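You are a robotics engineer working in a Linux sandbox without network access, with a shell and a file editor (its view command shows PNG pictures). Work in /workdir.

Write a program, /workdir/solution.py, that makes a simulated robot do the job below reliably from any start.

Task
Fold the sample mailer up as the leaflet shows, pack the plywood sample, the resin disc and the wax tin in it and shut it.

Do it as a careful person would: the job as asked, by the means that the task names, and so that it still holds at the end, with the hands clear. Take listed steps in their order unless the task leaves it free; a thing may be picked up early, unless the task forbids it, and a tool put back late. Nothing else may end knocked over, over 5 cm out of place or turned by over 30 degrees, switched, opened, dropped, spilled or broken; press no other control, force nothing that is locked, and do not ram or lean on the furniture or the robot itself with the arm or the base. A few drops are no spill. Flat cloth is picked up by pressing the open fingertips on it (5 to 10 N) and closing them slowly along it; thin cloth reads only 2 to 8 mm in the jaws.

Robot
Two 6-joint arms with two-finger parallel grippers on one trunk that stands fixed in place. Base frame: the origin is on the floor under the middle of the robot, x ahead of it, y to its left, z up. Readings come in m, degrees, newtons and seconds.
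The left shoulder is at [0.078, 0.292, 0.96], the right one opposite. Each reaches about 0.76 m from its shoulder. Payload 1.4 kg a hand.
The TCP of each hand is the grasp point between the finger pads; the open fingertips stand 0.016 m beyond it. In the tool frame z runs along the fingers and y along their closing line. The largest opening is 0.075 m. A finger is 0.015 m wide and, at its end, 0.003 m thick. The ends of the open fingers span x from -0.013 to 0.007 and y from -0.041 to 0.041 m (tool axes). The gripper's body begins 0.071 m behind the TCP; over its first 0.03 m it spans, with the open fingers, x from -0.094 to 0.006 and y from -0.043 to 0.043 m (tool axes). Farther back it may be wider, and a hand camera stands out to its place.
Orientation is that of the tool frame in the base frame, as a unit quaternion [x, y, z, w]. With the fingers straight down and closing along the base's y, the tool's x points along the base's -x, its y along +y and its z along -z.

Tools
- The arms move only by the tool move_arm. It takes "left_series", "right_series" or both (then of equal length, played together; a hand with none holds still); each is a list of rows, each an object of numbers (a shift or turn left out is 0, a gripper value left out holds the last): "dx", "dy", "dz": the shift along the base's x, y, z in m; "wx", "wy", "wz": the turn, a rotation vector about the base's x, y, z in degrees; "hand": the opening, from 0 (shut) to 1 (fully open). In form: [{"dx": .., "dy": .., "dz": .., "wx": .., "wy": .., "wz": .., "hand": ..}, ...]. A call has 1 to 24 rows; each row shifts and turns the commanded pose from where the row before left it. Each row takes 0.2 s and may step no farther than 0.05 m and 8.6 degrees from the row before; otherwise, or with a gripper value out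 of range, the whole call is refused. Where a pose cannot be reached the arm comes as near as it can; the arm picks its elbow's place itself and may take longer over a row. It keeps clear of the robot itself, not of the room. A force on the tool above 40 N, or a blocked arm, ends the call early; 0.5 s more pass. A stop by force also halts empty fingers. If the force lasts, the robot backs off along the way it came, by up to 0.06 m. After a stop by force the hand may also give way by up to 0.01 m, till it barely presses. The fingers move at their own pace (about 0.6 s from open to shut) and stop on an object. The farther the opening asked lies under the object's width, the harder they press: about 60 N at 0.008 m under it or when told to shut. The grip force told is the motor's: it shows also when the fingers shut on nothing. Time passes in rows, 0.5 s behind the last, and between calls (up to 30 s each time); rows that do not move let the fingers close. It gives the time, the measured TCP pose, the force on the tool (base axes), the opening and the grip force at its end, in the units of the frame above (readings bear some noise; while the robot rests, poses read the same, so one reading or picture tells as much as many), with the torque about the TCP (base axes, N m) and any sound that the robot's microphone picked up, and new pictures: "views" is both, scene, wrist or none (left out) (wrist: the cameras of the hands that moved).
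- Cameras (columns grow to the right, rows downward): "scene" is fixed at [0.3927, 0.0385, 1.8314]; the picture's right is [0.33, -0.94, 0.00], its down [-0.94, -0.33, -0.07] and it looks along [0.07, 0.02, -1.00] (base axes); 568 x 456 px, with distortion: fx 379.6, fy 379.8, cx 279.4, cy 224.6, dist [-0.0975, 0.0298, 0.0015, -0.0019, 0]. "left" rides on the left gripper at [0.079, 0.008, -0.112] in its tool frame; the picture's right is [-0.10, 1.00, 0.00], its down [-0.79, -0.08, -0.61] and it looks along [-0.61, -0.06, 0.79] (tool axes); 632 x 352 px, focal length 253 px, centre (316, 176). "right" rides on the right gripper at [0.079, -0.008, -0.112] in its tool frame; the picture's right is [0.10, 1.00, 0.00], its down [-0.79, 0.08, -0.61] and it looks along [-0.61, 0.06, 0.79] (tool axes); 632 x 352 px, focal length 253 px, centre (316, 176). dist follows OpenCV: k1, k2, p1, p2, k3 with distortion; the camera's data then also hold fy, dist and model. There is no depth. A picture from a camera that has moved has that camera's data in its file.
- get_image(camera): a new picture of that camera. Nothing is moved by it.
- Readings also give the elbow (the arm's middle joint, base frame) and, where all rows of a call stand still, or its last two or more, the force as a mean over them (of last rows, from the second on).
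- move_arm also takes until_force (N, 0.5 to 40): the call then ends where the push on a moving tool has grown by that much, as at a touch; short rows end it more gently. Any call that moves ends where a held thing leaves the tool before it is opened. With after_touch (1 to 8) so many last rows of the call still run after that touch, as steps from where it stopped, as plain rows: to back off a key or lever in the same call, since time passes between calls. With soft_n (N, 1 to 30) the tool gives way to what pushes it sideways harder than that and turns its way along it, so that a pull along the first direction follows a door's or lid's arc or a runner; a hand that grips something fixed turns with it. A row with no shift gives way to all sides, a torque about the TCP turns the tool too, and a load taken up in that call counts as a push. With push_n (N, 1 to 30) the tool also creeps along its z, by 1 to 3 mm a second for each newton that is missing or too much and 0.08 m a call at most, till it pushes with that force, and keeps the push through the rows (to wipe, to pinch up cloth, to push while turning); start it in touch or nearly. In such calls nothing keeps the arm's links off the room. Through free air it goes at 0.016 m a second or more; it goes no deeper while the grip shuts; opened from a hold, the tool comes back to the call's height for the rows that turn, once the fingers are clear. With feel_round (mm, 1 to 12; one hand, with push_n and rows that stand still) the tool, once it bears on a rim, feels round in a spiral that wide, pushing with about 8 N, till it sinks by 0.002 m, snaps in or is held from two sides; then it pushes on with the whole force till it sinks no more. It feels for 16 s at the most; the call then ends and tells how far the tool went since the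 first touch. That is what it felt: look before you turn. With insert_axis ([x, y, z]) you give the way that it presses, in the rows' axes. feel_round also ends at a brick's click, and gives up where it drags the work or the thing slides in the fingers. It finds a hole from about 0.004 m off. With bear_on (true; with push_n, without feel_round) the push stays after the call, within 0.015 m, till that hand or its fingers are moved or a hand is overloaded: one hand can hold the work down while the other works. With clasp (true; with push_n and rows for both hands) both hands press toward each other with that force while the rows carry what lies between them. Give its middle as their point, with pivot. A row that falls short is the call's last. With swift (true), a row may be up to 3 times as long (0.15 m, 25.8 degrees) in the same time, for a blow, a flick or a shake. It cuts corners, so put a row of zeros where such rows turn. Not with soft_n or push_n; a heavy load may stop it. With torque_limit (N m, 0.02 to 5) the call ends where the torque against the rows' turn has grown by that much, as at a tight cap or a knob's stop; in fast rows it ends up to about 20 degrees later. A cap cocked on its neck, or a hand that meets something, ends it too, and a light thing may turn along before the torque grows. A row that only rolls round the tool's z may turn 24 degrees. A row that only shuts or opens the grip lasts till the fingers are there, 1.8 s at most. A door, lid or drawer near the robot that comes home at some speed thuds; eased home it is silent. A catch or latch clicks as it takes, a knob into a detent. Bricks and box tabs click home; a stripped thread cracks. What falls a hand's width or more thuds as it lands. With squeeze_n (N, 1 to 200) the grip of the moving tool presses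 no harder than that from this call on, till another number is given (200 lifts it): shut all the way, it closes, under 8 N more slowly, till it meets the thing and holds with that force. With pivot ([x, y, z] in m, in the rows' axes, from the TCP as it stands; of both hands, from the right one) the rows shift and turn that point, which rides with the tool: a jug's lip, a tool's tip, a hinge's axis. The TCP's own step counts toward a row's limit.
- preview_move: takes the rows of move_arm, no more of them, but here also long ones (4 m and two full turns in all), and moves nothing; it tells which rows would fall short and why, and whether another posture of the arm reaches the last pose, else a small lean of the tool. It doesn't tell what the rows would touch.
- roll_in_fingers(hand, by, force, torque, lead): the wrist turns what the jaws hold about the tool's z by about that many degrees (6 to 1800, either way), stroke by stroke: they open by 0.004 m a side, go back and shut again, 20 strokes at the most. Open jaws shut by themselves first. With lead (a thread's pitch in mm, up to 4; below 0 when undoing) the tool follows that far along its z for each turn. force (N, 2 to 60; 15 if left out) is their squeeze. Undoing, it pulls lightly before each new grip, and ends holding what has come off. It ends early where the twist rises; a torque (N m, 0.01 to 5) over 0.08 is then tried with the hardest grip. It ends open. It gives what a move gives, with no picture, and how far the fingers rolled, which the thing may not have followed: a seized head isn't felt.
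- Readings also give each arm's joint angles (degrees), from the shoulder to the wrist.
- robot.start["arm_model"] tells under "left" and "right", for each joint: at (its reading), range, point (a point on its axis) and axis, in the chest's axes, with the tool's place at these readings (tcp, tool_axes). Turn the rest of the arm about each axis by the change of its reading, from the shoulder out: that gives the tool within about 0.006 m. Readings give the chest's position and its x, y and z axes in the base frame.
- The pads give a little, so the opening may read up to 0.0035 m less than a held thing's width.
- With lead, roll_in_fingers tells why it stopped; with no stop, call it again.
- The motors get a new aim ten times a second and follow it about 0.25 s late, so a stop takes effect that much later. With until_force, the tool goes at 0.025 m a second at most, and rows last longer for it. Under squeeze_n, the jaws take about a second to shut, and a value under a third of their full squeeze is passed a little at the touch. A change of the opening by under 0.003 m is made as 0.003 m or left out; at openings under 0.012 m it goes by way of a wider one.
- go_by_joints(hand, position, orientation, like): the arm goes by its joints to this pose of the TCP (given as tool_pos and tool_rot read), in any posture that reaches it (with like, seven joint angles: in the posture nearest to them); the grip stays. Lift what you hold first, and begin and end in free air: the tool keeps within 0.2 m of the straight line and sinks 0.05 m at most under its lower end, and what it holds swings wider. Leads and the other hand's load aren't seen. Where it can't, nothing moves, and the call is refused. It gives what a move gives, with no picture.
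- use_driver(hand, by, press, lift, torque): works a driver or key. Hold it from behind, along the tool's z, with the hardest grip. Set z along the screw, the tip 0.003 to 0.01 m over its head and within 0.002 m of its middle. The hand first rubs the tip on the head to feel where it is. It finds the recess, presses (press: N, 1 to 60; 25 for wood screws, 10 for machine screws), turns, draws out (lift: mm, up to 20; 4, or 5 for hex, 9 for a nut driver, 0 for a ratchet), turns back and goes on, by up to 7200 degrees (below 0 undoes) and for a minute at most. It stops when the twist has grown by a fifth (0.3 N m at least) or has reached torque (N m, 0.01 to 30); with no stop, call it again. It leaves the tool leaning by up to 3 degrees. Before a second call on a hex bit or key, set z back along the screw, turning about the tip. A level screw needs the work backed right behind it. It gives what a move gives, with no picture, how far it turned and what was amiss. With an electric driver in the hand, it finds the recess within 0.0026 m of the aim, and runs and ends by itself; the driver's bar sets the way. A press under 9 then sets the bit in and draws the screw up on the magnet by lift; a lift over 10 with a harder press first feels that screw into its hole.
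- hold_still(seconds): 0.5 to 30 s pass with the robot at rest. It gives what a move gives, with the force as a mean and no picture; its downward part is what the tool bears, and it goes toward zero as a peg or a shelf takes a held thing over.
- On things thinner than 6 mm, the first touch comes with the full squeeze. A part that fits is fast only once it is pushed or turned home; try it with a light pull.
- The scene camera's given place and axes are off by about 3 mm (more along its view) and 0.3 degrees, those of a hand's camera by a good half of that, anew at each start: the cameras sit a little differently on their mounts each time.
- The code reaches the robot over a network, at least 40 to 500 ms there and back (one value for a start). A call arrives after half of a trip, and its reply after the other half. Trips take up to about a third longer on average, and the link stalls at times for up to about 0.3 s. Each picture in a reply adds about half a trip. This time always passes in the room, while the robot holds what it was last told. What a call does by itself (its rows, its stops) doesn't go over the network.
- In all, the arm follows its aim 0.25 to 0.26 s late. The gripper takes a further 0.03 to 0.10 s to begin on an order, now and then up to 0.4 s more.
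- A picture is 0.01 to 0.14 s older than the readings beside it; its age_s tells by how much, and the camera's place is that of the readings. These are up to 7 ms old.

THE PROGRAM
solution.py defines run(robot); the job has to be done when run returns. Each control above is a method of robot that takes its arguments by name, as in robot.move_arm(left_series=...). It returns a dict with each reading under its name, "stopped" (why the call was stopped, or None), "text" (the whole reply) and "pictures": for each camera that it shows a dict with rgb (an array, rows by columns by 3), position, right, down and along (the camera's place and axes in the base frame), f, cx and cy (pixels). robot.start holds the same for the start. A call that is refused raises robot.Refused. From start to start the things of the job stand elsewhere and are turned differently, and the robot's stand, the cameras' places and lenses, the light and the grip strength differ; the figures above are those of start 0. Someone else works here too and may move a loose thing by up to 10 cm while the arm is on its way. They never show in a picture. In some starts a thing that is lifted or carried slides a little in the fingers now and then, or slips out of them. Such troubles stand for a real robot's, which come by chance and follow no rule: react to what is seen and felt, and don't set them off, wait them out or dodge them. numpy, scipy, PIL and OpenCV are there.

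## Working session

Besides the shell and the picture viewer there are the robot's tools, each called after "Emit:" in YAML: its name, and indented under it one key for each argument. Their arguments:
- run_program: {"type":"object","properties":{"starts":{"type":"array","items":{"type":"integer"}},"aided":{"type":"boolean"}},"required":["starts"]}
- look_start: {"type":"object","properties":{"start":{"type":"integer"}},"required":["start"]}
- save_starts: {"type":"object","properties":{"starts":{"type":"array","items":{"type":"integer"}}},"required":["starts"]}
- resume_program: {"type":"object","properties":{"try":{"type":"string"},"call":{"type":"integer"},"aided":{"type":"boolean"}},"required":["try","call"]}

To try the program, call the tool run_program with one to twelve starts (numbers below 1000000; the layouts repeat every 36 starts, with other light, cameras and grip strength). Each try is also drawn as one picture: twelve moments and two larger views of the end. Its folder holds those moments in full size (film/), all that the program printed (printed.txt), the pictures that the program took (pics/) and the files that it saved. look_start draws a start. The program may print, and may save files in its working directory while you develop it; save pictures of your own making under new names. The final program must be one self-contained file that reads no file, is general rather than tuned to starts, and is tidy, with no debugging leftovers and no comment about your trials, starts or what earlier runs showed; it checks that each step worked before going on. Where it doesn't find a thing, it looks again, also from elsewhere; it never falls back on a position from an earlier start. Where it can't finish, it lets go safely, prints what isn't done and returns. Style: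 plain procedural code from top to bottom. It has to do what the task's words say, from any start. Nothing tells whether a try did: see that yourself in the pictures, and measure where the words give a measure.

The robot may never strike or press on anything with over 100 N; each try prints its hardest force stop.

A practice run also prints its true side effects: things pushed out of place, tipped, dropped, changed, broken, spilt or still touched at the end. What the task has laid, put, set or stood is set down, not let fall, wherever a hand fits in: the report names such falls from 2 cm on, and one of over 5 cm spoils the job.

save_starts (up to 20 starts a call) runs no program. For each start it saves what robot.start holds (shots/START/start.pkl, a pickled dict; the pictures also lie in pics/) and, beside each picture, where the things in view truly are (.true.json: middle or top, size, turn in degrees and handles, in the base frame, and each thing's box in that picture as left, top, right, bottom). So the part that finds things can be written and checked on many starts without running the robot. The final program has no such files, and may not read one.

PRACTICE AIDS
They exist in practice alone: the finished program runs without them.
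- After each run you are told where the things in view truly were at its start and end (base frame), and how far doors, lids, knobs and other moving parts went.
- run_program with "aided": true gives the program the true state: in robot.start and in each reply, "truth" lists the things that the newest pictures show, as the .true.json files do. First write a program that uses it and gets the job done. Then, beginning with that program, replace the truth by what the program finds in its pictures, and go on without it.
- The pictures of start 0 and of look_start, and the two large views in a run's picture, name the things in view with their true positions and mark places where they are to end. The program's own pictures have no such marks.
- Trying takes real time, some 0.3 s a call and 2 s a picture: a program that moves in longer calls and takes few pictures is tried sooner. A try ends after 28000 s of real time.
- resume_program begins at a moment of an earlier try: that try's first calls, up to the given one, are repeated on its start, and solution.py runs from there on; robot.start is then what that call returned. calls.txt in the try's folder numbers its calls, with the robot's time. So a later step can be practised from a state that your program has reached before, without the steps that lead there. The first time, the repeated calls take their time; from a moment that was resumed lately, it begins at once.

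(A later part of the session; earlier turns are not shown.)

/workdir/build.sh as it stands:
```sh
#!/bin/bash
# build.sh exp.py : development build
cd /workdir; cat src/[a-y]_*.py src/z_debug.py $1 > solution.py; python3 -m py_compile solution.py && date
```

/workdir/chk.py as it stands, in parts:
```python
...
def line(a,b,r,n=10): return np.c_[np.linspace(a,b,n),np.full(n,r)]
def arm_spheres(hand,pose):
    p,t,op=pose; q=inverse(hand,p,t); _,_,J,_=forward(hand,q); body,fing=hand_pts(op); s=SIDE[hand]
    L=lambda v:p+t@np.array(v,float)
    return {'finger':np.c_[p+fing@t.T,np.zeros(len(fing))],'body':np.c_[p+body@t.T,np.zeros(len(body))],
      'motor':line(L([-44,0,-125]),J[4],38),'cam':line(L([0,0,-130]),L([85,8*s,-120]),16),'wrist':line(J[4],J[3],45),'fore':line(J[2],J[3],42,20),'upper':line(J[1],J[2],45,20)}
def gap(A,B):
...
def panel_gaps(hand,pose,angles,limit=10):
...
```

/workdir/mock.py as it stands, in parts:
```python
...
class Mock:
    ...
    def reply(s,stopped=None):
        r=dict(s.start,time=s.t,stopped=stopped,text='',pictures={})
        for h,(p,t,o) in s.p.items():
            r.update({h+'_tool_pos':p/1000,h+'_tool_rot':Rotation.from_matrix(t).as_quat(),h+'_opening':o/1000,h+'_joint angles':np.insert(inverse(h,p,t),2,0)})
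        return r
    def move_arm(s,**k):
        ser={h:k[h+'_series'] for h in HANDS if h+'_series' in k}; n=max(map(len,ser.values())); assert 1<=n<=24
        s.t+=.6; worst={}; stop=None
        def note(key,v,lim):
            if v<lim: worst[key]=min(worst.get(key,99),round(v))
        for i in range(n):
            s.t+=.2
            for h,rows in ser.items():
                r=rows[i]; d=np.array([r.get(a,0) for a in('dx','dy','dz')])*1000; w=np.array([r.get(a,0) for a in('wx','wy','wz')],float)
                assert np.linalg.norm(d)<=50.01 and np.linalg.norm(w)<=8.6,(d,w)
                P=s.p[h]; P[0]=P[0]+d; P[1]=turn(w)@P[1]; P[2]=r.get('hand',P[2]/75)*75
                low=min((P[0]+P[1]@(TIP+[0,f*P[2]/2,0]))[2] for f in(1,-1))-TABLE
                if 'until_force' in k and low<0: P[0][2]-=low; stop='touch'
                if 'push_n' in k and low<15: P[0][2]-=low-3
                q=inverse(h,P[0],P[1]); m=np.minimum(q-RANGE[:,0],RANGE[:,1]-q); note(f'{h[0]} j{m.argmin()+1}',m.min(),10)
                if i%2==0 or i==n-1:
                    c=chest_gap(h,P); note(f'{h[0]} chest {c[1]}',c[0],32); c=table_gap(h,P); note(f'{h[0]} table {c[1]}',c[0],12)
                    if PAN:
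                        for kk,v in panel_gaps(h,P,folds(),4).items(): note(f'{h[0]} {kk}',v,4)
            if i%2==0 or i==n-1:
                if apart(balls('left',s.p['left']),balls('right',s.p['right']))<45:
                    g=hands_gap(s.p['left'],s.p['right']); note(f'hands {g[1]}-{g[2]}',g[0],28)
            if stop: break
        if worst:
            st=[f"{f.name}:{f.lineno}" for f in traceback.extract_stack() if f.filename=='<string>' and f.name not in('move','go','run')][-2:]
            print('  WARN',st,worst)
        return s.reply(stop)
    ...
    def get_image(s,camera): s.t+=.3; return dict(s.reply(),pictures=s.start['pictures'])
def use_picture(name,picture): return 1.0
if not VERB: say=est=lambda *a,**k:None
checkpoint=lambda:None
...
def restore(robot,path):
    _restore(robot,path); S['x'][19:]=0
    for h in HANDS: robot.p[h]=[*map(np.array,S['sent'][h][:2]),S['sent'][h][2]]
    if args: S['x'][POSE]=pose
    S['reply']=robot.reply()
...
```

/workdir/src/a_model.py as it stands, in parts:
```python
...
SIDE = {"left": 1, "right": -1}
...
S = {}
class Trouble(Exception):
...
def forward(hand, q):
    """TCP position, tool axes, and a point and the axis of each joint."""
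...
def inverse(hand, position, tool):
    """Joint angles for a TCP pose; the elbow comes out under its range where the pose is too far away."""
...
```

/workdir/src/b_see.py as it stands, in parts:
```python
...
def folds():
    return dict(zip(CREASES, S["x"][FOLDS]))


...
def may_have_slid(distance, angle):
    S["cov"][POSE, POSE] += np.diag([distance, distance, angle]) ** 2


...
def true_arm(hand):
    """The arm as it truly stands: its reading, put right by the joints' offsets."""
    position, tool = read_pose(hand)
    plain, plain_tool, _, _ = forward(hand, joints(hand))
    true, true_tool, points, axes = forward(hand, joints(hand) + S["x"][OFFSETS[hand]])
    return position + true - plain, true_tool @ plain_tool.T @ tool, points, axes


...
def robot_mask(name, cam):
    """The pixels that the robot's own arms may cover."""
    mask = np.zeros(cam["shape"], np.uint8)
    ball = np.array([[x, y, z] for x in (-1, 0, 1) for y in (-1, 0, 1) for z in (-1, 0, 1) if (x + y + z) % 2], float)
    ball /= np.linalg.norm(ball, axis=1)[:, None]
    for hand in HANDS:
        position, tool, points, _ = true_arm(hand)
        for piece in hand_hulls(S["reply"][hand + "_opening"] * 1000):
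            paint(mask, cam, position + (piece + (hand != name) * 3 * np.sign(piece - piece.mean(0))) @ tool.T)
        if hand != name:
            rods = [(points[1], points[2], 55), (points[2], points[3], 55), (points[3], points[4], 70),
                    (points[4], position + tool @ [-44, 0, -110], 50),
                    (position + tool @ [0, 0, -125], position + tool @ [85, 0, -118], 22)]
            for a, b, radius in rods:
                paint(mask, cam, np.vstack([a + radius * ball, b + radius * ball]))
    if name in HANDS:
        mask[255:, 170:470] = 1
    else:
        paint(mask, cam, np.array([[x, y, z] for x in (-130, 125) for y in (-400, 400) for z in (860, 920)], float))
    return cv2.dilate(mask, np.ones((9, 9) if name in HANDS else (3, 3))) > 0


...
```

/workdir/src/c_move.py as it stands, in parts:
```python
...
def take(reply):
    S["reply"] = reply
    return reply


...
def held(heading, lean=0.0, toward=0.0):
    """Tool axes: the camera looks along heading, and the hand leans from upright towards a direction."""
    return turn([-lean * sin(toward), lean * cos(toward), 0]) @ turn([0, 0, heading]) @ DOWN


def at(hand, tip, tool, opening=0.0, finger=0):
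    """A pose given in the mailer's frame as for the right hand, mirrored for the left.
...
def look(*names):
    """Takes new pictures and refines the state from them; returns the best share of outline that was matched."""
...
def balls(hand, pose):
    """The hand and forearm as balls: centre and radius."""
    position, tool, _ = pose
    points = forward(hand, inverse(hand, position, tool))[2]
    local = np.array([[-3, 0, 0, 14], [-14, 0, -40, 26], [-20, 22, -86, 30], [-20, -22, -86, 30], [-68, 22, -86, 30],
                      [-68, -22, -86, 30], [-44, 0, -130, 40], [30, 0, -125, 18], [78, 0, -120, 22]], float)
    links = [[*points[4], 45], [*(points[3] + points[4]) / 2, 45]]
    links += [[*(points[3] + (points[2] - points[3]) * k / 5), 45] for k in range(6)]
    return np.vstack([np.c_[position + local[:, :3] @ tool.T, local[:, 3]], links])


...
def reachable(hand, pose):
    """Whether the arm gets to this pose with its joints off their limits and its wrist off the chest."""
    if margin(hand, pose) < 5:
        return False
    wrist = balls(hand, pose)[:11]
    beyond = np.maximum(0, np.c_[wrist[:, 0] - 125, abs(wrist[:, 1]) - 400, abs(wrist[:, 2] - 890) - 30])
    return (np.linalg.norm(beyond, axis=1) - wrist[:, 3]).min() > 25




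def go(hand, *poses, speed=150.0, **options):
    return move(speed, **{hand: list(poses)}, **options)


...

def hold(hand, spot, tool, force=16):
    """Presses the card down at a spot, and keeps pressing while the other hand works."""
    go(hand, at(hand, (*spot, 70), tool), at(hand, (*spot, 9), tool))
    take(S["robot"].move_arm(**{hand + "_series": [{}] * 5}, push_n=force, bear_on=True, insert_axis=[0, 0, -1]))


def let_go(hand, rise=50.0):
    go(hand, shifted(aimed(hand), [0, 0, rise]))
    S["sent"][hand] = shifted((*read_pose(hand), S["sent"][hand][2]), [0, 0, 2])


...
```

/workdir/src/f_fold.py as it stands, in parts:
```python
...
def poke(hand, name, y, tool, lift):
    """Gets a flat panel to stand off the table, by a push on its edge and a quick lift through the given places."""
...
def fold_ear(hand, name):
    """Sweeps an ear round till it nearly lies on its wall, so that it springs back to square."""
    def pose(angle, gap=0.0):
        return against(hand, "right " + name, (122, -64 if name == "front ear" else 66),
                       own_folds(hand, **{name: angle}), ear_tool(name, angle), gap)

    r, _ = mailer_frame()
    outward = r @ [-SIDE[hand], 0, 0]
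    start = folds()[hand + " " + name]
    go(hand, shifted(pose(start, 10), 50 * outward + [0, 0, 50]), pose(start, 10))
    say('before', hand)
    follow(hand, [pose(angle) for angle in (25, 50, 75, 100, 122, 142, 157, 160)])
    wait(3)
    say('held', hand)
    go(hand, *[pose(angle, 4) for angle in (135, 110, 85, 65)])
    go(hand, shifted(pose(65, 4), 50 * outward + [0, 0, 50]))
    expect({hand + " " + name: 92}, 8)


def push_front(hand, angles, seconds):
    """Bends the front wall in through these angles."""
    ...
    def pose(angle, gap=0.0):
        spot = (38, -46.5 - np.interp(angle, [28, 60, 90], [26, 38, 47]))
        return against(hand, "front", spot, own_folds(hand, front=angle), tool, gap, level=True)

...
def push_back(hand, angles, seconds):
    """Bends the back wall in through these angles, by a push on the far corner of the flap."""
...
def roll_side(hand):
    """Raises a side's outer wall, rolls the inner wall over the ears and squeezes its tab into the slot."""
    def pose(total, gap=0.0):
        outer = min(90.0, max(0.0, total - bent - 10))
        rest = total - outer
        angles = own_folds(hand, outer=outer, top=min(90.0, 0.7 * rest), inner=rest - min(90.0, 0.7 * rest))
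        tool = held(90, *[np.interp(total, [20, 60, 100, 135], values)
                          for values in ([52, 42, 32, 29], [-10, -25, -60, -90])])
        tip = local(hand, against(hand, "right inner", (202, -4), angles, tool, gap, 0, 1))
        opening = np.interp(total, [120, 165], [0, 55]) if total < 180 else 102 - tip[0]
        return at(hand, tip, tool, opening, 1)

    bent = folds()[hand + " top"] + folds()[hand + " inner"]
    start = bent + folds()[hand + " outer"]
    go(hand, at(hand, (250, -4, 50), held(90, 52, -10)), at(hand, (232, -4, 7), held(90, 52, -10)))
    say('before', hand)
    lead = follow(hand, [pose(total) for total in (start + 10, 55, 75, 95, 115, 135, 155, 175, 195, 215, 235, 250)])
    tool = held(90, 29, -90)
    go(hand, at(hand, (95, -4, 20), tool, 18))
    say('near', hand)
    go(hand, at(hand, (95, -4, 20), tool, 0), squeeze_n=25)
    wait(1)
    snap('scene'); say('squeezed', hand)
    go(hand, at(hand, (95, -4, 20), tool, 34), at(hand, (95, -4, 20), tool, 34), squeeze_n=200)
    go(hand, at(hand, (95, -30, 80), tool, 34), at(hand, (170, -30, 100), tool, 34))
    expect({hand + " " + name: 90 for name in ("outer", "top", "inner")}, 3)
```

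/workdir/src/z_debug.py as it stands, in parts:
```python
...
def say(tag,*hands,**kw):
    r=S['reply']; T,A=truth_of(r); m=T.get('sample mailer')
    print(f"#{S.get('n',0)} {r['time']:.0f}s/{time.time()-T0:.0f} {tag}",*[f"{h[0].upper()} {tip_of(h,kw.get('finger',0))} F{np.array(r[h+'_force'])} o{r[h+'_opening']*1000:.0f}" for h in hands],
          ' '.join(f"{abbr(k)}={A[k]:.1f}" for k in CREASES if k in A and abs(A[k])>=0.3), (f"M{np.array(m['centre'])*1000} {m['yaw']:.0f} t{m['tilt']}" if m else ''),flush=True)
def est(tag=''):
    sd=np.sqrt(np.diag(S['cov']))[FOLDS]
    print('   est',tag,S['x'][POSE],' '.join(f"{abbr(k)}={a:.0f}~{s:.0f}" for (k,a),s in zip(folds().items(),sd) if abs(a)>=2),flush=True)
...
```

View /workdir/v/a.png

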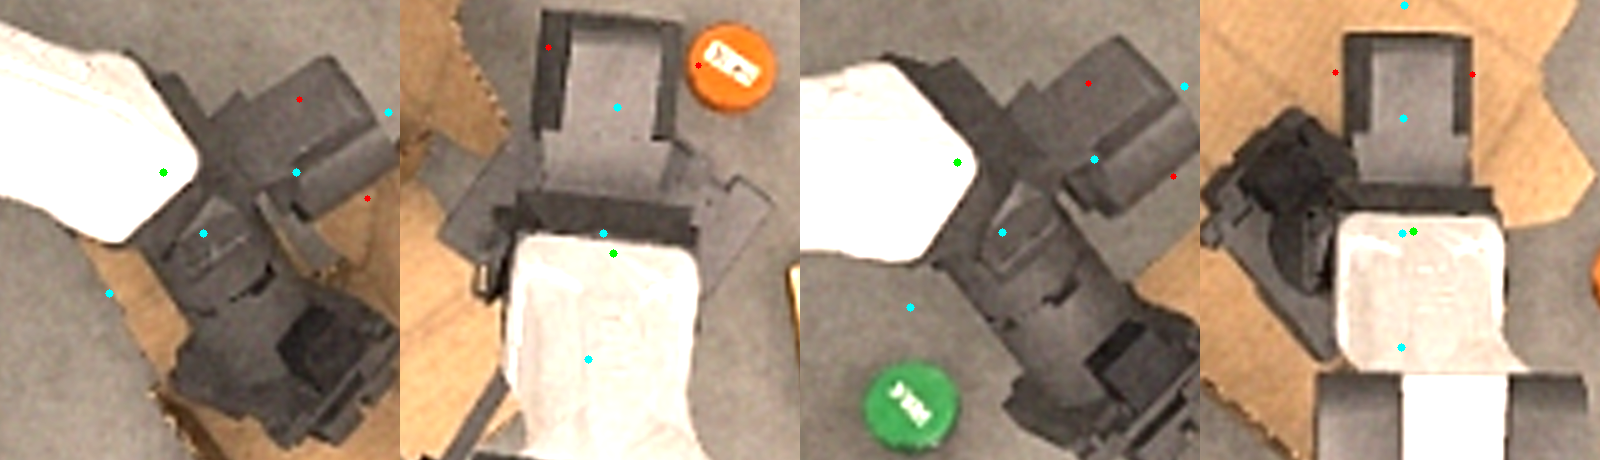

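```bash
cd /workdir
python3 - <<'EOF'
s=open('chk.py').read()
s=s.replace("_,_,J,_=forward(hand,q); body","_,_,J,AX=forward(hand,q); body").replace("'wrist':line(J[4],J[3],45)","'yawmotor':line(J[4]+AX[4]*s*35,J[4]+AX[4]*s*64,33,4),'wrist':line(J[4],J[3],42)")
open('chk.py','w').write(s)
s=open('src/b_see.py').read()
s=s.replace("position, tool, points, _ = true_arm(hand)\n        for piece","position, tool, points, axes = true_arm(hand)\n        for piece")
s=s.replace("""                    (points[4], position + tool @ [-44, 0, -110], 50),
""","""                    (points[4], position + tool @ [-44, 0, -110], 50),
                    (points[4], points[4] + 65 * SIDE[hand] * axes[4], 48),
""")
open('src/b_see.py','w').write(s)
s=open('src/c_move.py').read()
s=s.replace("    points = forward(hand, inverse(hand, position, tool))[2]\n","    _, _, points, axes = forward(hand, inverse(hand, position, tool))\n")
s=s.replace("links = [[*points[4], 45], [*(points[3] + points[4]) / 2, 45]]","links = [[*points[4], 45], [*(points[3] + points[4]) / 2, 45], [*(points[4] + 60 * SIDE[hand] * axes[4]), 36]]")
s=s.replace("wrist = balls(hand, pose)[:11]","wrist = balls(hand, pose)[:12]")
open('src/c_move.py','w').write(s)
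s=open('src/f_fold.py').read()
s=s.replace("follow(hand, [pose(angle) for angle in (25, 50, 75, 100, 122, 142, 157, 160)])","follow(hand, map(pose, (25, 50, 75, 100, 122, 142, 157, 160)))")
s=s.replace("lead = follow(hand, [pose(total) for total in (start + 10, 55, 75, 95, 115, 135, 155, 175, 195, 215, 235, 250)])","follow(hand, map(pose, (start + 10, 55, 75, 95, 115, 135, 155, 175, 195, 215, 235, 250)))")
open('src/f_fold.py','w').write(s)
s=open('mock.py').read()
s=s.replace("panel_gaps(h,P,folds(),4)","panel_gaps(h,P,{**folds(),**LIVE},4)")
s=s.replace("def use_picture(name,picture): return 1.0","""LIVE={}
_against=against; _expect=expect; _follow=follow; FOLLOWING=[0]
def against(hand,panel,spot,angles,*a,**k):
    if FOLLOWING[0]: LIVE.clear(); LIVE.update({n.replace('right',hand):v for n,v in angles.items()})
    return _against(hand,panel,spot,angles,*a,**k)
def follow(*a,**k):
    FOLLOWING[0]=1; r=_follow(*a,**k); FOLLOWING[0]=0; LIVE.clear(); return r
def use_picture(name,picture): return 1.0""")
s=s.replace("        if worst:\n","        for key in [k for k,v in worst.items() if k.endswith('/finger') and v>=-1 and any(w in k for w in ('bottom',))]: del worst[key]\n        if worst:\n")
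open('mock.py','w').write(s)
EOF
cat > exp.py <<'EOF'


def experiment(robot):
    restore(robot,'/workdir/runs/036_start15/state_190.pkl'); S['talk']=0
    a,b='left','right'; H=held(90,30,-70); T=held(90,24,-75)
    let_go(a,70); go(a,at(a,(190,-30,110),held(180,30,0)),at(a,(190,-30,110),H)); hold(a,(52,-2),H,25); may_have_slid(1,1)
    push_back(b,(78,88),0.5)
    go(b,at(b,(200,0,130),held(120,38,0)),at(b,(130,-90,90),held(180,38,0)))
    push_front(b,(82,89),0.5)
    go(b,at(b,(200,-40,110),held(130,20,0)),at(b,(227,-22,70),T,60,-1))
    look('scene'); say('stood',b); est()
    poke(b,'top',-22,T,[(210,30),(195,62)])
    checkpoint(); S['talk']=1
    roll_side(b); look('scene',b); say('rolled',b); est()
    checkpoint()
EOF
./build.sh exp.py && python3 mock.py -p
```

```text
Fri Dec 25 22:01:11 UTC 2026
  WARN ['push_back:744', 'follow:622'] {'r flap/finger': 1}
  WARN ['push_back:744', 'follow:622'] {'r flap/finger': 1}
  WARN ['experiment:840', 'push_back:747'] {'r flap/finger': -1}
  WARN ['push_front:728', 'follow:622'] {'r front/finger': -1}
  WARN ['push_front:728', 'follow:622'] {'r front/finger': 0}
   !! 211 touch
  WARN ['experiment:845', 'poke:646'] {'r right top/finger': 2, 'r right inner/finger': -1, 'r right outer/finger': 2}
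  WARN ['roll_side:768', 'follow:622'] {'r right inner/finger': 0}
  WARN ['roll_side:768', 'follow:622'] {'r right inner/finger': 0}
  WARN ['roll_side:768', 'follow:622'] {'r right inner/finger': 0}
  WARN ['roll_side:768', 'follow:622'] {'r right inner/finger': 0}
  WARN ['roll_side:768', 'follow:622'] {'r right inner/finger': 0}
  WARN ['roll_side:768', 'follow:622'] {'r right inner/finger': 0}
  WARN ['roll_side:768', 'follow:622'] {'r right inner/finger': 1}
  WARN ['roll_side:768', 'follow:622'] {'r right inner/finger': 1}
  WARN ['roll_side:768', 'follow:622'] {'r right outer/finger': 2, 'r right top/finger': 3, 'r right inner/finger': 1}
  WARN ['roll_side:768', 'follow:622'] {'r right outer/finger': 3, 'r right inner/finger': 1}
  WARN ['roll_side:768', 'follow:622'] {'r right outer/finger': 3, 'r right inner/finger': 1}
  WARN ['roll_side:768', 'follow:622'] {'r right outer/finger': 3, 'r right inner/finger': 1}
  WARN ['experiment:847', 'roll_side:772'] {'r right front ear/finger': -1}
mock ok, sim time 63
```

Emit:
resume_program:
  try: "036_start15"
  call: 190
  aided: true

```text
start 15: the program crashed; ended at 313 s after 49 calls; force stops 1, the hardest at 42 N; side effects: sample box is still touched; picture: runs/038_start15/film.png
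truly, at the start (base frame, m): sample mailer middle [0.393, 0.075, 0.741], turned -89.0 degrees; plywood sample middle [0.452, -0.227, 0.749], turned -45.0 degrees; sample mailer inside top [0.397, 0.075, 0.743], turned -89.0 degrees; resin disc middle [0.531, -0.104, 0.748], turned 92.0 degrees; wax tin middle [0.273, 0.337, 0.749], turned 83.0 degrees; sample mailer right front ear middle [0.32, -0.041, 0.741], turned to -0.0 degrees (shut 90.0, open 0.0); sample mailer left front ear middle [0.318, 0.189, 0.741], turned to -0.0 degrees (shut 90.0, open 0.0); sample mailer left outer wall middle [0.392, 0.202, 0.741], turned to -0.0 degrees (shut 90.0, open 0.0); sample mailer right outer wall middle [0.394, -0.053, 0.741], turned to -0.0 degrees (shut 90.0, open 0.0); sample mailer right wall top middle [0.395, -0.085, 0.741], turned to -0.0 degrees (shut 90.0, open 0.0); sample mailer left wall top middle [0.392, 0.235, 0.741], turned to -0.0 degrees (shut 90.0, open 0.0); sample mailer right inner wall middle [0.395, -0.116, 0.741], turned to -0.0 degrees (shut 90.0, open 0.0); sample mailer front wall middle [0.318, 0.074, 0.741], turned to 0.0 degrees (shut 90.0, open 0.0); sample mailer left inner wall middle [0.391, 0.266, 0.741], turned to -0.0 degrees (shut 90.0, open 0.0); sample mailer left back ear middle [0.466, 0.191, 0.741], turned to 0.0 degrees (shut 90.0, open 0.0); sample mailer back wall middle [0.469, 0.076, 0.741], turned to -0.0 degrees (shut 90.0, open 0.0)
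truly, at the end (base frame, m): sample mailer middle [0.402, 0.135, 0.741], turned -97.0 degrees; plywood sample middle [0.452, -0.227, 0.749], turned -45.0 degrees; sample mailer inside top [0.406, 0.134, 0.743], turned -97.0 degrees; resin disc middle [0.531, -0.104, 0.748], turned 92.0 degrees; wax tin middle [0.273, 0.337, 0.749], turned 83.0 degrees; sample mailer front wall middle [0.351, 0.141, 0.77], turned to 81.1 degrees (shut 90.0, open 0.0); sample mailer right inner wall middle [0.378, -0.055, 0.75], turned to -0.4 degrees (shut 90.0, open 0.0); sample mailer left front ear middle [0.383, 0.233, 0.772], turned to 87.2 degrees (shut 90.0, open 0.0); sample mailer back wall middle [0.456, 0.128, 0.77], turned to 74.0 degrees (shut 90.0, open 0.0); sample mailer right wall top middle [0.382, -0.024, 0.745], turned to 5.3 degrees (shut 90.0, open 0.0); sample mailer left back ear middle [0.449, 0.227, 0.773], turned to 82.7 degrees (shut 90.0, open 0.0); sample mailer left outer wall middle [0.418, 0.261, 0.742], turned to 0.0 degrees (shut 90.0, open 0.0); sample mailer right outer wall middle [0.386, 0.008, 0.743], turned to 3.3 degrees (shut 90.0, open 0.0); sample mailer right front ear middle [0.359, 0.045, 0.772], turned to 92.3 degrees (shut 90.0, open 0.0); sample mailer lid middle [0.476, 0.125, 0.841], turned to 0.6 degrees (shut 90.0, open 0.0); sample mailer right back ear middle [0.424, 0.035, 0.773], turned to 87.0 degrees (shut 90.0, open 0.0)
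truly, parts that move: sample mailer right front ear turns from 90 (shut) to 0 (open) degrees: -0 at the start, -0 to 92.7 on the way, 92.3 at the end; sample mailer left front ear turns from 90 (shut) to 0 (open) degrees: -0 at the start, -0 to 87.7 on the way, 87.2 at the end; sample mailer left outer wall turns from 90 (shut) to 0 (open) degrees: -0 at the start, -0 to 0.2 on the way, 0 at the end; sample mailer right outer wall turns from 90 (shut) to 0 (open) degrees: -0 at the start, -0.1 to 18.5 on the way, 3.3 at the end; sample mailer right wall top turns from 90 (shut) to 0 (open) degrees: -0 at the start, -0 to 20.8 on the way, 5.3 at the end; sample mailer left wall top turns from 90 (shut) to 0 (open) degrees: -0 at the start, -0 to -0 on the way, 0 at the end; sample mailer right inner wall turns from 90 (shut) to 0 (open) degrees: -0 at the start, -1.5 to 14.7 on the way, -0.4 at the end; sample mailer front wall turns from 90 (shut) to 0 (open) degrees: 0 at the start, 0 to 87.9 on the way, 81.1 at the end
ush 21 level 2.3 R [213.6 -22.6   2.6] F[-2.  -5.5  6.9] o60 front=81.3 back=77.1 LFE=87.5 LBE=82.9 LW=24.0 RFE=92.6 RBE=87.3 RT=0.4 M[396.  95. 742.] -92 t0
#223 292s/115 up R [183.1 -25.3  59.5] F[-0.3 -2.  -1.5] o60 front=81.2 back=75.6 LFE=87.3 LBE=82.7 RFE=92.4 RBE=87.2 RO=13.9 RT=18.3 RI=10.9 M[398. 109. 742.] -94 t0
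#225 293s/118 free R [240.8 -17.3  45.5] F[2.  3.  0.1] o60 front=81.2 back=75.6 lid=0.8 LFE=87.3 LBE=82.7 LW=24.1 RFE=92.4 RT=4.2 RI=-1.0 M[398. 109. 741.] -94 t0
   est  [393.7 104.9 -92. ] front=83~4 back=79~1 LFE=92~8 LBE=93~8 LW=28~1 RFE=94~8 RBE=95~8 RO=-2~1 RT=6~3
#228 298s/126 push 24 level 3.1 R [208.7 -23.3   3.1] F[-2.7 -6.7  5.2] o60 front=81.1 back=75.5 lid=0.8 LFE=87.3 LBE=82.7 RFE=92.4 RBE=87.1 RT=2.0 RI=-1.0 M[399. 114. 742.] -94 t0
#230 302s/132 up R [177.5 -24.1  63.6] F[ 0.2 -1.6 -0.7] o60 front=81.1 back=74.8 LFE=87.3 LBE=82.7 RFE=92.3 RBE=87.1 RO=15.6 RT=19.1 RI=11.2 M[400. 123. 742.] -95 t0
   pic 232 right 0.69
#232 303s/135 free R [242.8 -16.3  46. ] F[1.  0.2 1. ] o60 front=81.1 back=74.8 lid=0.7 LFE=87.3 LBE=82.7 LW=24.2 RFE=92.3 RO=0.7 RT=4.7 RI=-0.9 M[401. 123. 741.] -95 t0
   est  [394.7 116.3 -93.2] front=84~4 back=79~1 LFE=92~8 LBE=93~8 LW=28~1 RFE=94~8 RBE=95~8 RO=-2~1 RT=8~3
#235 308s/142 push 24 level 3.4 R [203.6 -25.2   4.3] F[-1.7 -4.1  0.6] o60 front=81.1 back=74.6 lid=0.6 LFE=87.3 LBE=82.7 RFE=92.3 RBE=87.1 RO=0.3 RT=5.2 RI=-0.6 M[401. 127. 741.] -96 t0
#237 312s/157 up R [178.5 -26.2  63.4] F[ 0.  -1.1 -1.6] o60 front=81.1 back=74.0 LFE=87.2 LBE=82.7 RFE=92.3 RBE=87.0 RO=17.8 RT=16.6 RI=9.0 M[402. 134. 742.] -97 t0
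#239 313s/164 free R [241.9 -17.   43.8] F[-0.3 -0.1  2.5] o60 front=81.1 back=74.0 lid=0.6 LFE=87.2 LBE=82.7 RFE=92.3 RBE=87.0 RO=3.3 RT=5.3 RI=-0.4 M[402. 135. 741.] -97 t0
   est  [395.9 127.3 -95. ] front=84~4 back=79~1 LFE=92~8 LBE=93~8 LW=28~1 RFE=94~8 RBE=95~7 RT=9~3
Traceback (most recent call last):
  File "solution.py", line 826, in run
    try: experiment(robot)
         ~~~~~~~~~~^^^^^^^
  File "solution.py", line 845, in experiment
    poke(b,'top',-22,T,[(210,30),(195,62)])
    ~~~~^^^^^^^^^^^^^^^^^^^^^^^^^^^^^^^^^^^
  File "solution.py", line 660, in poke
    raise Trouble(f"the {hand} {name} did not come up")
<run_path>.Trouble: the right top did not come up
```

```bash
cd /workdir && head -16 runs/038_start15/printed.txt | cut -c1-260
```

```text
   !! 194 ['stopped in row 4 (left hand): the force on the tool passed its limit at 42 N (the readings are from after the stop); the commanded pose is now the measured one']
#198 256s/39 held R [ 64.1  56.1 168.2] F[ 3.1  0.2 -0.7] o0 front=71.3 back=86.7 lid=2.9 flap=1.9 LFE=87.7 LBE=83.1 LW=16.2 M[391.  89. 742.] -93 t0
#205 267s/65 held R [ 38.4 -52.9  46.1] F[-1.2  0.5 -1.2] o0 front=87.5 back=78.5 LFE=87.6 LBE=83.0 LW=24.0 RFE=92.6 RBE=87.4 M[394.  89. 741.] -91 t0
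#209 272s/77 stood R [195.8 -16.2  70.1] F[0.8 0.7 1.9] o60 front=81.4 back=78.4 LFE=87.6 LBE=83.0 LW=24.0 RFE=92.6 RT=1.1 M[394.  89. 741.] -91 t0
   est  [393.7  91.8 -90.2] front=81~4 back=78~2 lid=3~3 LFE=92~8 LBE=93~8 LW=28~1 RFE=94~8 RBE=94~8
#214 278s/86 push 18 level 2.4 R [215.3 -22.9   2.6] F[-2.8 -5.8  4.6] o60 front=81.4 back=78.3 LFE=87.6 LBE=83.0 LW=24.0 RFE=92.6 RBE=87.4 M[395.  90. 742.] -91 t0
#216 282s/94 up R [180.4 -25.4  63.6] F[ 0.2 -1.2 -0.9] o60 front=81.3 back=77.2 LFE=87.5 LBE=82.9 RFE=92.6 RBE=87.3 RO=0.4 RT=0.6 RI=-1.5 M[395.  94. 741.] -92 t0
#218 283s/98 free R [235.9 -17.7  46.6] F[ 0.4 -0.1  0.6] o60 front=81.3 back=77.2 LFE=87.5 LBE=82.9 LW=24.0 RFE=92.6 RBE=87.3 RO=0.4 RT=0.6 RI=-1.5 M[395.  94. 741.] -92 t0
   est  [393.2  94.7 -90.9] front=82~4 back=79~1 LFE=92~8 LBE=93~8 LW=28~1 RFE=94~8 RBE=94~8
#221 288s/106 push 21 level 2.3 R [213.6 -22.6   2.6] F[-2.  -5.5  6.9] o60 front=81.3 back=77.1 LFE=87.5 LBE=82.9 LW=24.0 RFE=92.6 RBE=87.3 RT=0.4 M[396.  95. 742.] -92 t0
#223 292s/115 up R [183.1 -25.3  59.5] F[-0.3 -2.  -1.5] o60 front=81.2 back=75.6 LFE=87.3 LBE=82.7 RFE=92.4 RBE=87.2 RO=13.9 RT=18.3 RI=10.9 M[398. 109. 742.] -94 t0
#225 293s/118 free R [240.8 -17.3  45.5] F[2.  3.  0.1] o60 front=81.2 back=75.6 lid=0.8 LFE=87.3 LBE=82.7 LW=24.1 RFE=92.4 RT=4.2 RI=-1.0 M[398. 109. 741.] -94 t0
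   est  [393.7 104.9 -92. ] front=83~4 back=79~1 LFE=92~8 LBE=93~8 LW=28~1 RFE=94~8 RBE=95~8 RO=-2~1 RT=6~3
#228 298s/126 push 24 level 3.1 R [208.7 -23.3   3.1] F[-2.7 -6.7  5.2] o60 front=81.1 back=75.5 lid=0.8 LFE=87.3 LBE=82.7 RFE=92.4 RBE=87.1 RT=2.0 RI=-1.0 M[399. 114. 742.] -94 t0
#230 302s/132 up R [177.5 -24.1  63.6] F[ 0.2 -1.6 -0.7] o60 front=81.1 back=74.8 LFE=87.3 LBE=82.7 RFE=92.3 RBE=87.1 RO=15.6 RT=19.1 RI=11.2 M[400. 123. 742.] -95 t0
   pic 232 right 0.69
```

```bash
cd /workdir && python3 - <<'EOF'
s=open('src/c_move.py').read()
old=s[s.index('def hold('):s.index('def let_go(')]
new='''def hold(hand, spot, tool, force=22):
    """Presses the card down at a spot, and keeps pressing while the other hand works."""
    go(hand, at(hand, (*spot, 70), tool), at(hand, (*spot, 7), tool))
    for _ in range(3):
        for push in (9, force):
            reply = take(S["robot"].move_arm(**{hand + "_series": [{}] * 4}, push_n=push, bear_on=True,
                                             insert_axis=[0, 0, -1]))
        if not reply["stopped"] and reply[hand + "_force"][2] > 0.5 * force:
            return
        force *= 0.85
    raise Trouble(f"the {hand} hand cannot hold the mailer down")


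'''
s=s.replace(old,new)
open('src/c_move.py','w').write(s)
s=open('mock.py').read()
s=s.replace("r.update({h+'_tool_pos'","r.update({h+'_force':[0,0,25],h+'_tool_pos'")
open('mock.py','w').write(s)
EOF
sed -i "s/H=held(90,30,-70)/H=held(90,29,-80)/; s/hold(a,(52,-2),H,25); may_have_slid(1,1)/hold(a,(42,-2),H,25); say('hold',a); may_have_slid(1,1)/" exp.py; ./build.sh exp.py && python3 mock.py -p | grep -v "'r right inner/finger': [01]}"
```

```text
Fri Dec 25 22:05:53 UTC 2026
  WARN ['push_back:751', 'follow:629'] {'r flap/finger': 1}
  WARN ['push_back:751', 'follow:629'] {'r flap/finger': 1}
  WARN ['experiment:847', 'push_back:754'] {'r flap/finger': -1}
  WARN ['experiment:849', 'push_front:734'] {'hands yawmotor-body': 27}
  WARN ['push_front:735', 'follow:629'] {'r front/finger': -1}
  WARN ['push_front:735', 'follow:629'] {'r front/finger': 0, 'hands yawmotor-body': 28}
   !! 212 touch
  WARN ['experiment:852', 'poke:653'] {'r right top/finger': 2, 'r right inner/finger': -1, 'r right outer/finger': 2}
  WARN ['roll_side:775', 'follow:629'] {'r right inner/finger': 1, 'hands yawmotor-yawmotor': 27}
  WARN ['roll_side:775', 'follow:629'] {'r right outer/finger': 2, 'r right top/finger': 3, 'r right inner/finger': 1, 'hands yawmotor-yawmotor': 14}
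  WARN ['roll_side:775', 'follow:629'] {'r right outer/finger': 3, 'r right inner/finger': 1, 'hands yawmotor-yawmotor': 9}
  WARN ['roll_side:775', 'follow:629'] {'r right outer/finger': 3, 'r right inner/finger': 1, 'hands yawmotor-yawmotor': 9}
  WARN ['roll_side:775', 'follow:629'] {'r right outer/finger': 3, 'r right inner/finger': 1, 'hands yawmotor-yawmotor': 13}
  WARN ['experiment:854', 'roll_side:777'] {'hands yawmotor-yawmotor': 19}
  WARN ['experiment:854', 'roll_side:779'] {'r right front ear/finger': -1, 'hands yawmotor-yawmotor': 19}
  WARN ['experiment:854', 'roll_side:782'] {'hands yawmotor-yawmotor': 19}
  WARN ['experiment:854', 'roll_side:783'] {'hands yawmotor-yawmotor': 24}
mock ok, sim time 64
```

Emit:
resume_program:
  try: "036_start15"
  call: 190
  aided: true

```text
start 15: the program ran to its end; ended at 312 s after 62 calls; force stops 0; side effects: sample box is still touched; picture: runs/039_start15/film.png
truly, at the start (base frame, m): sample mailer middle [0.393, 0.075, 0.741], turned -89.0 degrees; plywood sample middle [0.452, -0.227, 0.749], turned -45.0 degrees; sample mailer inside top [0.397, 0.075, 0.743], turned -89.0 degrees; resin disc middle [0.531, -0.104, 0.748], turned 92.0 degrees; wax tin middle [0.273, 0.337, 0.749], turned 83.0 degrees; sample mailer right front ear middle [0.32, -0.041, 0.741], turned to -0.0 degrees (shut 90.0, open 0.0); sample mailer left front ear middle [0.318, 0.189, 0.741], turned to -0.0 degrees (shut 90.0, open 0.0); sample mailer left outer wall middle [0.392, 0.202, 0.741], turned to -0.0 degrees (shut 90.0, open 0.0); sample mailer right outer wall middle [0.394, -0.053, 0.741], turned to -0.0 degrees (shut 90.0, open 0.0); sample mailer right wall top middle [0.395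, -0.085, 0.741], turned to -0.0 degrees (shut 90.0, open 0.0); sample mailer left wall top middle [0.392, 0.235, 0.741], turned to -0.0 degrees (shut 90.0, open 0.0); sample mailer right inner wall middle [0.395, -0.116, 0.741], turned to -0.0 degrees (shut 90.0, open 0.0); sample mailer front wall middle [0.318, 0.074, 0.741], turned to 0.0 degrees (shut 90.0, open 0.0); sample mailer left inner wall middle [0.391, 0.266, 0.741], turned to -0.0 degrees (shut 90.0, open 0.0); sample mailer left back ear middle [0.466, 0.191, 0.741], turned to 0.0 degrees (shut 90.0, open 0.0); sample mailer back wall middle [0.469, 0.076, 0.741], turned to -0.0 degrees (shut 90.0, open 0.0)
truly, at the end (base frame, m): sample mailer middle [0.398, 0.088, 0.741], turned -91.0 degrees; plywood sample middle [0.452, -0.227, 0.749], turned -45.0 degrees; sample mailer inside top [0.402, 0.088, 0.743], turned -91.0 degrees; resin disc middle [0.531, -0.104, 0.748], turned 92.0 degrees; wax tin middle [0.273, 0.337, 0.749], turned 83.0 degrees; sample mailer left front ear middle [0.368, 0.184, 0.772], turned to 87.6 degrees (shut 90.0, open 0.0); sample mailer front wall middle [0.347, 0.089, 0.77], turned to 80.9 degrees (shut 90.0, open 0.0); sample mailer left back ear middle [0.431, 0.185, 0.772], turned to 83.0 degrees (shut 90.0, open 0.0); sample mailer right inner wall middle [0.397, -0.032, 0.82], turned to 17.2 degrees (shut 90.0, open 0.0); sample mailer left outer wall middle [0.4, 0.216, 0.742], turned to 0.2 degrees (shut 90.0, open 0.0); sample mailer back wall middle [0.45, 0.088, 0.77], turned to 79.2 degrees (shut 90.0, open 0.0); sample mailer right wall top middle [0.397, -0.045, 0.791], turned to 45.5 degrees (shut 90.0, open 0.0); sample mailer right front ear middle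 [0.366, -0.005, 0.772], turned to 92.7 degrees (shut 90.0, open 0.0); sample mailer right outer wall middle [0.397, -0.028, 0.765], turned to 52.6 degrees (shut 90.0, open 0.0); sample mailer left lid wing middle [0.455, 0.194, 0.844], turned to 26.7 degrees (shut 90.0, open 0.0); sample mailer right lid wing middle [0.462, -0.02, 0.843], turned to 0.1 degrees (shut 90.0, open 0.0)
truly, parts that move: sample mailer right front ear turns from 90 (shut) to 0 (open) degrees: -0 at the start, -0 to 107.9 on the way, 92.7 at the end; sample mailer left front ear turns from 90 (shut) to 0 (open) degrees: -0 at the start, -0 to 87.7 on the way, 87.6 at the end; sample mailer left outer wall turns from 90 (shut) to 0 (open) degrees: -0 at the start, -0 to 0.2 on the way, 0.2 at the end; sample mailer right outer wall turns from 90 (shut) to 0 (open) degrees: -0 at the start, -0 to 92.7 on the way, 52.6 at the end; sample mailer right wall top turns from 90 (shut) to 0 (open) degrees: -0 at the start, -0 to 80.3 on the way, 45.5 at the end; sample mailer left wall top turns from 90 (shut) to 0 (open) degrees: -0 at the start, -0 to -0 on the way, 0 at the end; sample mailer right inner wall turns from 90 (shut) to 0 (open) degrees: -0 at the start, -0 to 37.6 on the way, 17.2 at the end; sample mailer front wall turns from 90 (shut) to 0 (open) degrees: 0 at the start, 0 to 82.8 on the way, 80.9 at the end
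d meet the other arm; short by 0.008 m and 0.0 degrees)']
#238 300s/156 miss [-1.2  1.2 -8.3] lead [ -4.   -2.1 -11.4] R [78.5 -2.6 63.5] F[-2.2 -2.8  7.9] o49 front=81.3 back=79.0 LFE=87.6 LBE=83.0 RFE=92.7 RBE=88.7 RO=87.6 RT=79.5 RI=16.1 M[398.  89. 741.] -90 t0
   !! 239 ['right hand out of reach, approached as far as the arm can: row 1 (row 1: the arm would meet the other arm; short by 0.017 m and 1.0 degrees)']
#240 301s/161 miss [ -1.4  -0.2 -23. ] lead [ -5.2  -2.2 -29.8] R [79.4 -2.3 63.4] F[-2.6 -3.5  5.7] o45 front=81.3 back=79.0 LFE=87.6 LBE=83.0 RFE=92.7 RBE=89.3 RO=88.9 RT=80.0 RI=14.8 M[398.  89. 741.] -90 t0
   !! 241 ['right hand out of reach, approached as far as the arm can: row 1 (row 1: the arm would meet the other arm; short by 0.022 m and 0.0 degrees)']
#242 303s/168 miss [ -1.1  -3.1 -34.2] lead [ -3.8  -3.  -35.7] R [81.3 -2.6 63.4] F[-0.4  0.8  6.4] o36 front=81.3 back=79.0 LFE=87.6 LBE=83.0 RFE=92.7 RBE=95.5 RO=90.8 RT=77.9 RI=17.4 M[398.  88. 741.] -90 t0
   !! 243 ['right hand out of reach, approached as far as the arm can: row 1 (row 1: the arm would meet the other arm; short by 0.02 m and 0.0 degrees)']
#244 305s/175 miss [ -0.6  -5.1 -39.7] lead [ -2.3  -3.7 -35.7] R [84.1 -3.1 63.3] F[0.  0.  6.6] o27 front=81.1 back=79.1 LFE=87.6 LBE=83.0 RFE=100.6 RBE=99.4 RO=91.8 RT=77.7 RI=19.1 M[398.  88. 741.] -90 t0
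   !! 245 ['right hand out of reach, approached as far as the arm can: row 1 (row 1: the arm would meet the other arm; short by 0.023 m and 1.0 degrees)']
#245 306s/180 near R [86.3 -3.7 62.9] F[-2.3 -4.2  7.4] o19 front=81.1 back=79.3 LFE=87.6 LBE=83.0 RFE=104.7 RBE=101.9 RO=92.3 RT=78.3 RI=22.2 M[398.  88. 741.] -90 t0
   !! 246 ['right hand out of reach, approached as far as the arm can: row 1 (row 1: the arm would meet the other arm; short by 0.024 m and 1.0 degrees)']
#248 309s/188 squeezed R [89.5 -4.2 62.7] F[-2.  -3.3  7.7] o10 front=81.0 back=79.6 LFE=87.6 LBE=83.0 RFE=107.9 RBE=104.5 RO=92.7 RT=80.3 RI=37.6 M[398.  88. 741.] -90 t0
   !! 249 ['right hand out of reach, approached as far as the arm can: row 1 (row 1: the arm would meet the other arm; short by 0.02 m and 1.0 degrees)']
   pic 252 right 0.58
#252 312s/199 rolled R [166.8 -33.7  99.3] F[ 3.3  4.  -1.4] o34 front=80.9 back=79.2 LFE=87.6 LBE=83.0 LW=26.7 RFE=92.7 RO=52.6 RT=45.5 RI=17.2 M[398.  88. 741.] -91 t0
   est  [398.1  91.2 -89.7] front=83~4 back=78~1 lid=4~2 LFE=92~8 LBE=93~8 LW=28~1 RFE=95~8 RBE=94~8 RO=90~3 RT=90~3 RI=90~3
   checkpoint 252
```

```bash
cd /workdir && head -22 runs/039_start15/printed.txt | cut -c1-230 | sed 's/LFE=[0-9.]* //; s/LBE=[0-9.]* //'
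```

```text
#195 250s/21 hold L [43.4 -2.9  5.4] F[-9.9  4.9 27. ] o0 front=71.3 back=66.1 RFE=92.7 RBE=87.4 RT=1.2 M[395.  90. 741.] -90 t0
#199 258s/42 held R [ 64.2  57.4 169.3] F[ 5.4  1.3 -1.7] o0 front=71.3 back=87.3 lid=4.1 flap=4.0 LW=26.7 M[396.  89. 741.] -90 t0
#206 269s/65 held R [ 39. -54.  47.] F[-2.9 -1.7  1.5] o0 front=82.8 back=79.2 lid=1.4 LW=26.7 RFE=92.7 RBE=87.4 M[396.  89. 741.] -90 t0
#210 274s/81 stood R [197.7 -20.   70.8] F[ 3.3  2.2 -1.3] o60 front=81.4 back=79.2 LW=26.7 RFE=92.7 RT=1.1 M[396.  89. 741.] -90 t0
   est  [395.8  91.9 -89.7] front=81~4 back=78~2 lid=4~3 LFE=92~8 LBE=93~8 LW=28~1 RFE=94~8 RBE=94~8
#215 280s/94 push 18 level 2.2 R [216.6 -21.4   2.6] F[-2.9 -7.8  4.9] o60 front=81.4 back=79.2 LW=26.7 RFE=92.7 RBE=87.4 RT=0.9 RI=0.9 M[397.  89. 741.] -90 t0
#217 284s/103 up R [186.9 -22.3  64.3] F[ 0.9 -2.4 -0.7] o60 front=81.4 back=79.2 RFE=92.7 RBE=87.4 RO=13.8 RT=31.0 RI=16.3 M[397.  89. 741.] -90 t0
#219 285s/106 free R [231.4 -21.1  46. ] F[-1.3 -0.5  2.2] o60 front=81.4 back=79.1 lid=1.4 LW=26.7 RFE=92.7 RT=11.5 RI=3.2 M[397.  89. 741.] -90 t0
   est  [396.1  91.2 -89.4] front=82~4 back=78~1 lid=4~2 LFE=92~8 LBE=93~8 LW=28~1 RFE=94~8 RBE=94~8 RT=15~3 RI=2~3
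   checkpoint 219
#220 288s/110 before R [231.9  -3.7   8.9] F[-2.  -0.6  2.8] o0 front=81.4 back=79.1 lid=1.4 LW=26.7 RT=11.5 RI=3.2 M[397.  89. 741.] -90 t0
#222 289s/115 miss [ 0.3  1.3 -0.3] lead [ 0.2  1.1 -0.2] R [204.2  -4.3   9.9] F[ 1.6 -2.5  0.4] o0 front=81.4 back=79.1 lid=1.4 LW=26.7 RFE=92.7 RO=1.6 RT=16.9 RI=6.8 M[397.  89. 741.] -90 t0
#224 290s/121 miss [-1.6  1.6  1.6] lead [-1.1  2.3  1. ] R [182.5  -2.3  60.9] F[-2.7 -1.4  0.2] o0 front=81.4 back=79.1 RFE=92.7 RBE=87.4 RO=22.3 RT=24.8 RI=11.4 M[397.  89. 741.] -90 t0
#226 292s/127 miss [-0.9 -0.6  0.8] lead [-1.8  1.8  1.6] R [152.6  -3.   86.7] F[ 0.7 -1.  -3.5] o0 front=81.4 back=79.1 RFE=92.7 RBE=87.4 RO=42.0 RT=27.1 RI=12.7 M[397.  89. 741.] -90 t0
#228 293s/133 miss [ 0.5  0.9 -2.5] lead [-1.4  2.6 -0.4] R [122.   -4.5 103.6] F[-2.8 -3.   0.1] o0 front=81.4 back=79.1 RFE=92.7 RBE=87.4 RO=64.4 RT=24.1 RI=10.8 M[397.  89. 741.] -90 t0
#230 294s/139 miss [ 0.8 -0.8 -2.3] lead [-0.7  1.9 -2.2] R [ 85.1  -4.7 105.4] F[-3.1 -4.4  1.4] o0 front=81.4 back=79.1 RFE=92.7 RBE=88.3 RO=86.0 RT=23.4 RI=10.5 M[397.  89. 741.] -90 t0
#232 296s/142 miss [-0.3 -1.7 -1.8] lead [-0.9  0.6 -3.7] R [78.1 -3.6 98.1] F[-4.1 -5.5  1.4] o18 front=81.4 back=79.0 RFE=92.7 RBE=91.9 RO=90.7 RT=32.1 RI=15.1 M[397.  89. 741.] -90 t0
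#234 297s/147 miss [-1.7 -2.2 -0.2] lead [-2.3 -1.2 -3.8] R [79.2 -2.  85.3] F[-1.9 -2.2  1.5] o43 front=81.3 back=79.0 RFE=93.4 RBE=92.6 RO=90.8 RT=51.0 RI=16.6 M[398.  89. 741.] -90 t0
#236 299s/152 miss [-1.  -2.2 -1.2] lead [-3.1 -3.  -4.8] R [79.1 -2.7 71.8] F[-0.1 -1.   1.2] o55 front=81.3 back=79.0 RFE=92.7 RBE=89.3 RO=89.6 RT=69.5 RI=16.2 M[398.  89. 741.] -90 t0
   !! 237 ['right hand out of reach, approached as far as the arm can: row 1 (row 1: the arm would meet the other arm; short by 0.008 m and 0.0 degrees)']
#238 300s/156 miss [-1.2  1.2 -8.3] lead [ -4.   -2.1 -11.4] R [78.5 -2.6 63.5] F[-2.2 -2.8  7.9] o49 front=81.3 back=79.0 RFE=92.7 RBE=88.7 RO=87.6 RT=79.5 RI=16.1 M[398.  89. 741.] -90 t0
   !! 239 ['right hand out of reach, approached as far as the arm can: row 1 (row 1: the arm would meet the other arm; short by 0.017 m and 1.0 degrees)']
```

```bash
cd /workdir
cat > exp.py <<'EOF'


def experiment(robot):
    restore(robot,'/workdir/runs/039_start15/state_219.pkl'); S['talk']=1
    a,b='left','right'; H=held(90,31,-65); T=held(90,24,-75)
    let_go(a,30); hold(a,(48,-2),H,25); say('hold',a); may_have_slid(1,1)
    roll_side(b); look('scene',b); say('rolled',b); est()
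    checkpoint()
EOF
./build.sh exp.py && python3 mock.py -p | grep -v "'r right inner/finger': [01]}"
```

```text
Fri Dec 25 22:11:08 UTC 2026
  WARN ['experiment:847', 'roll_side:779'] {'r right front ear/finger': -1}
mock ok, sim time 29
```

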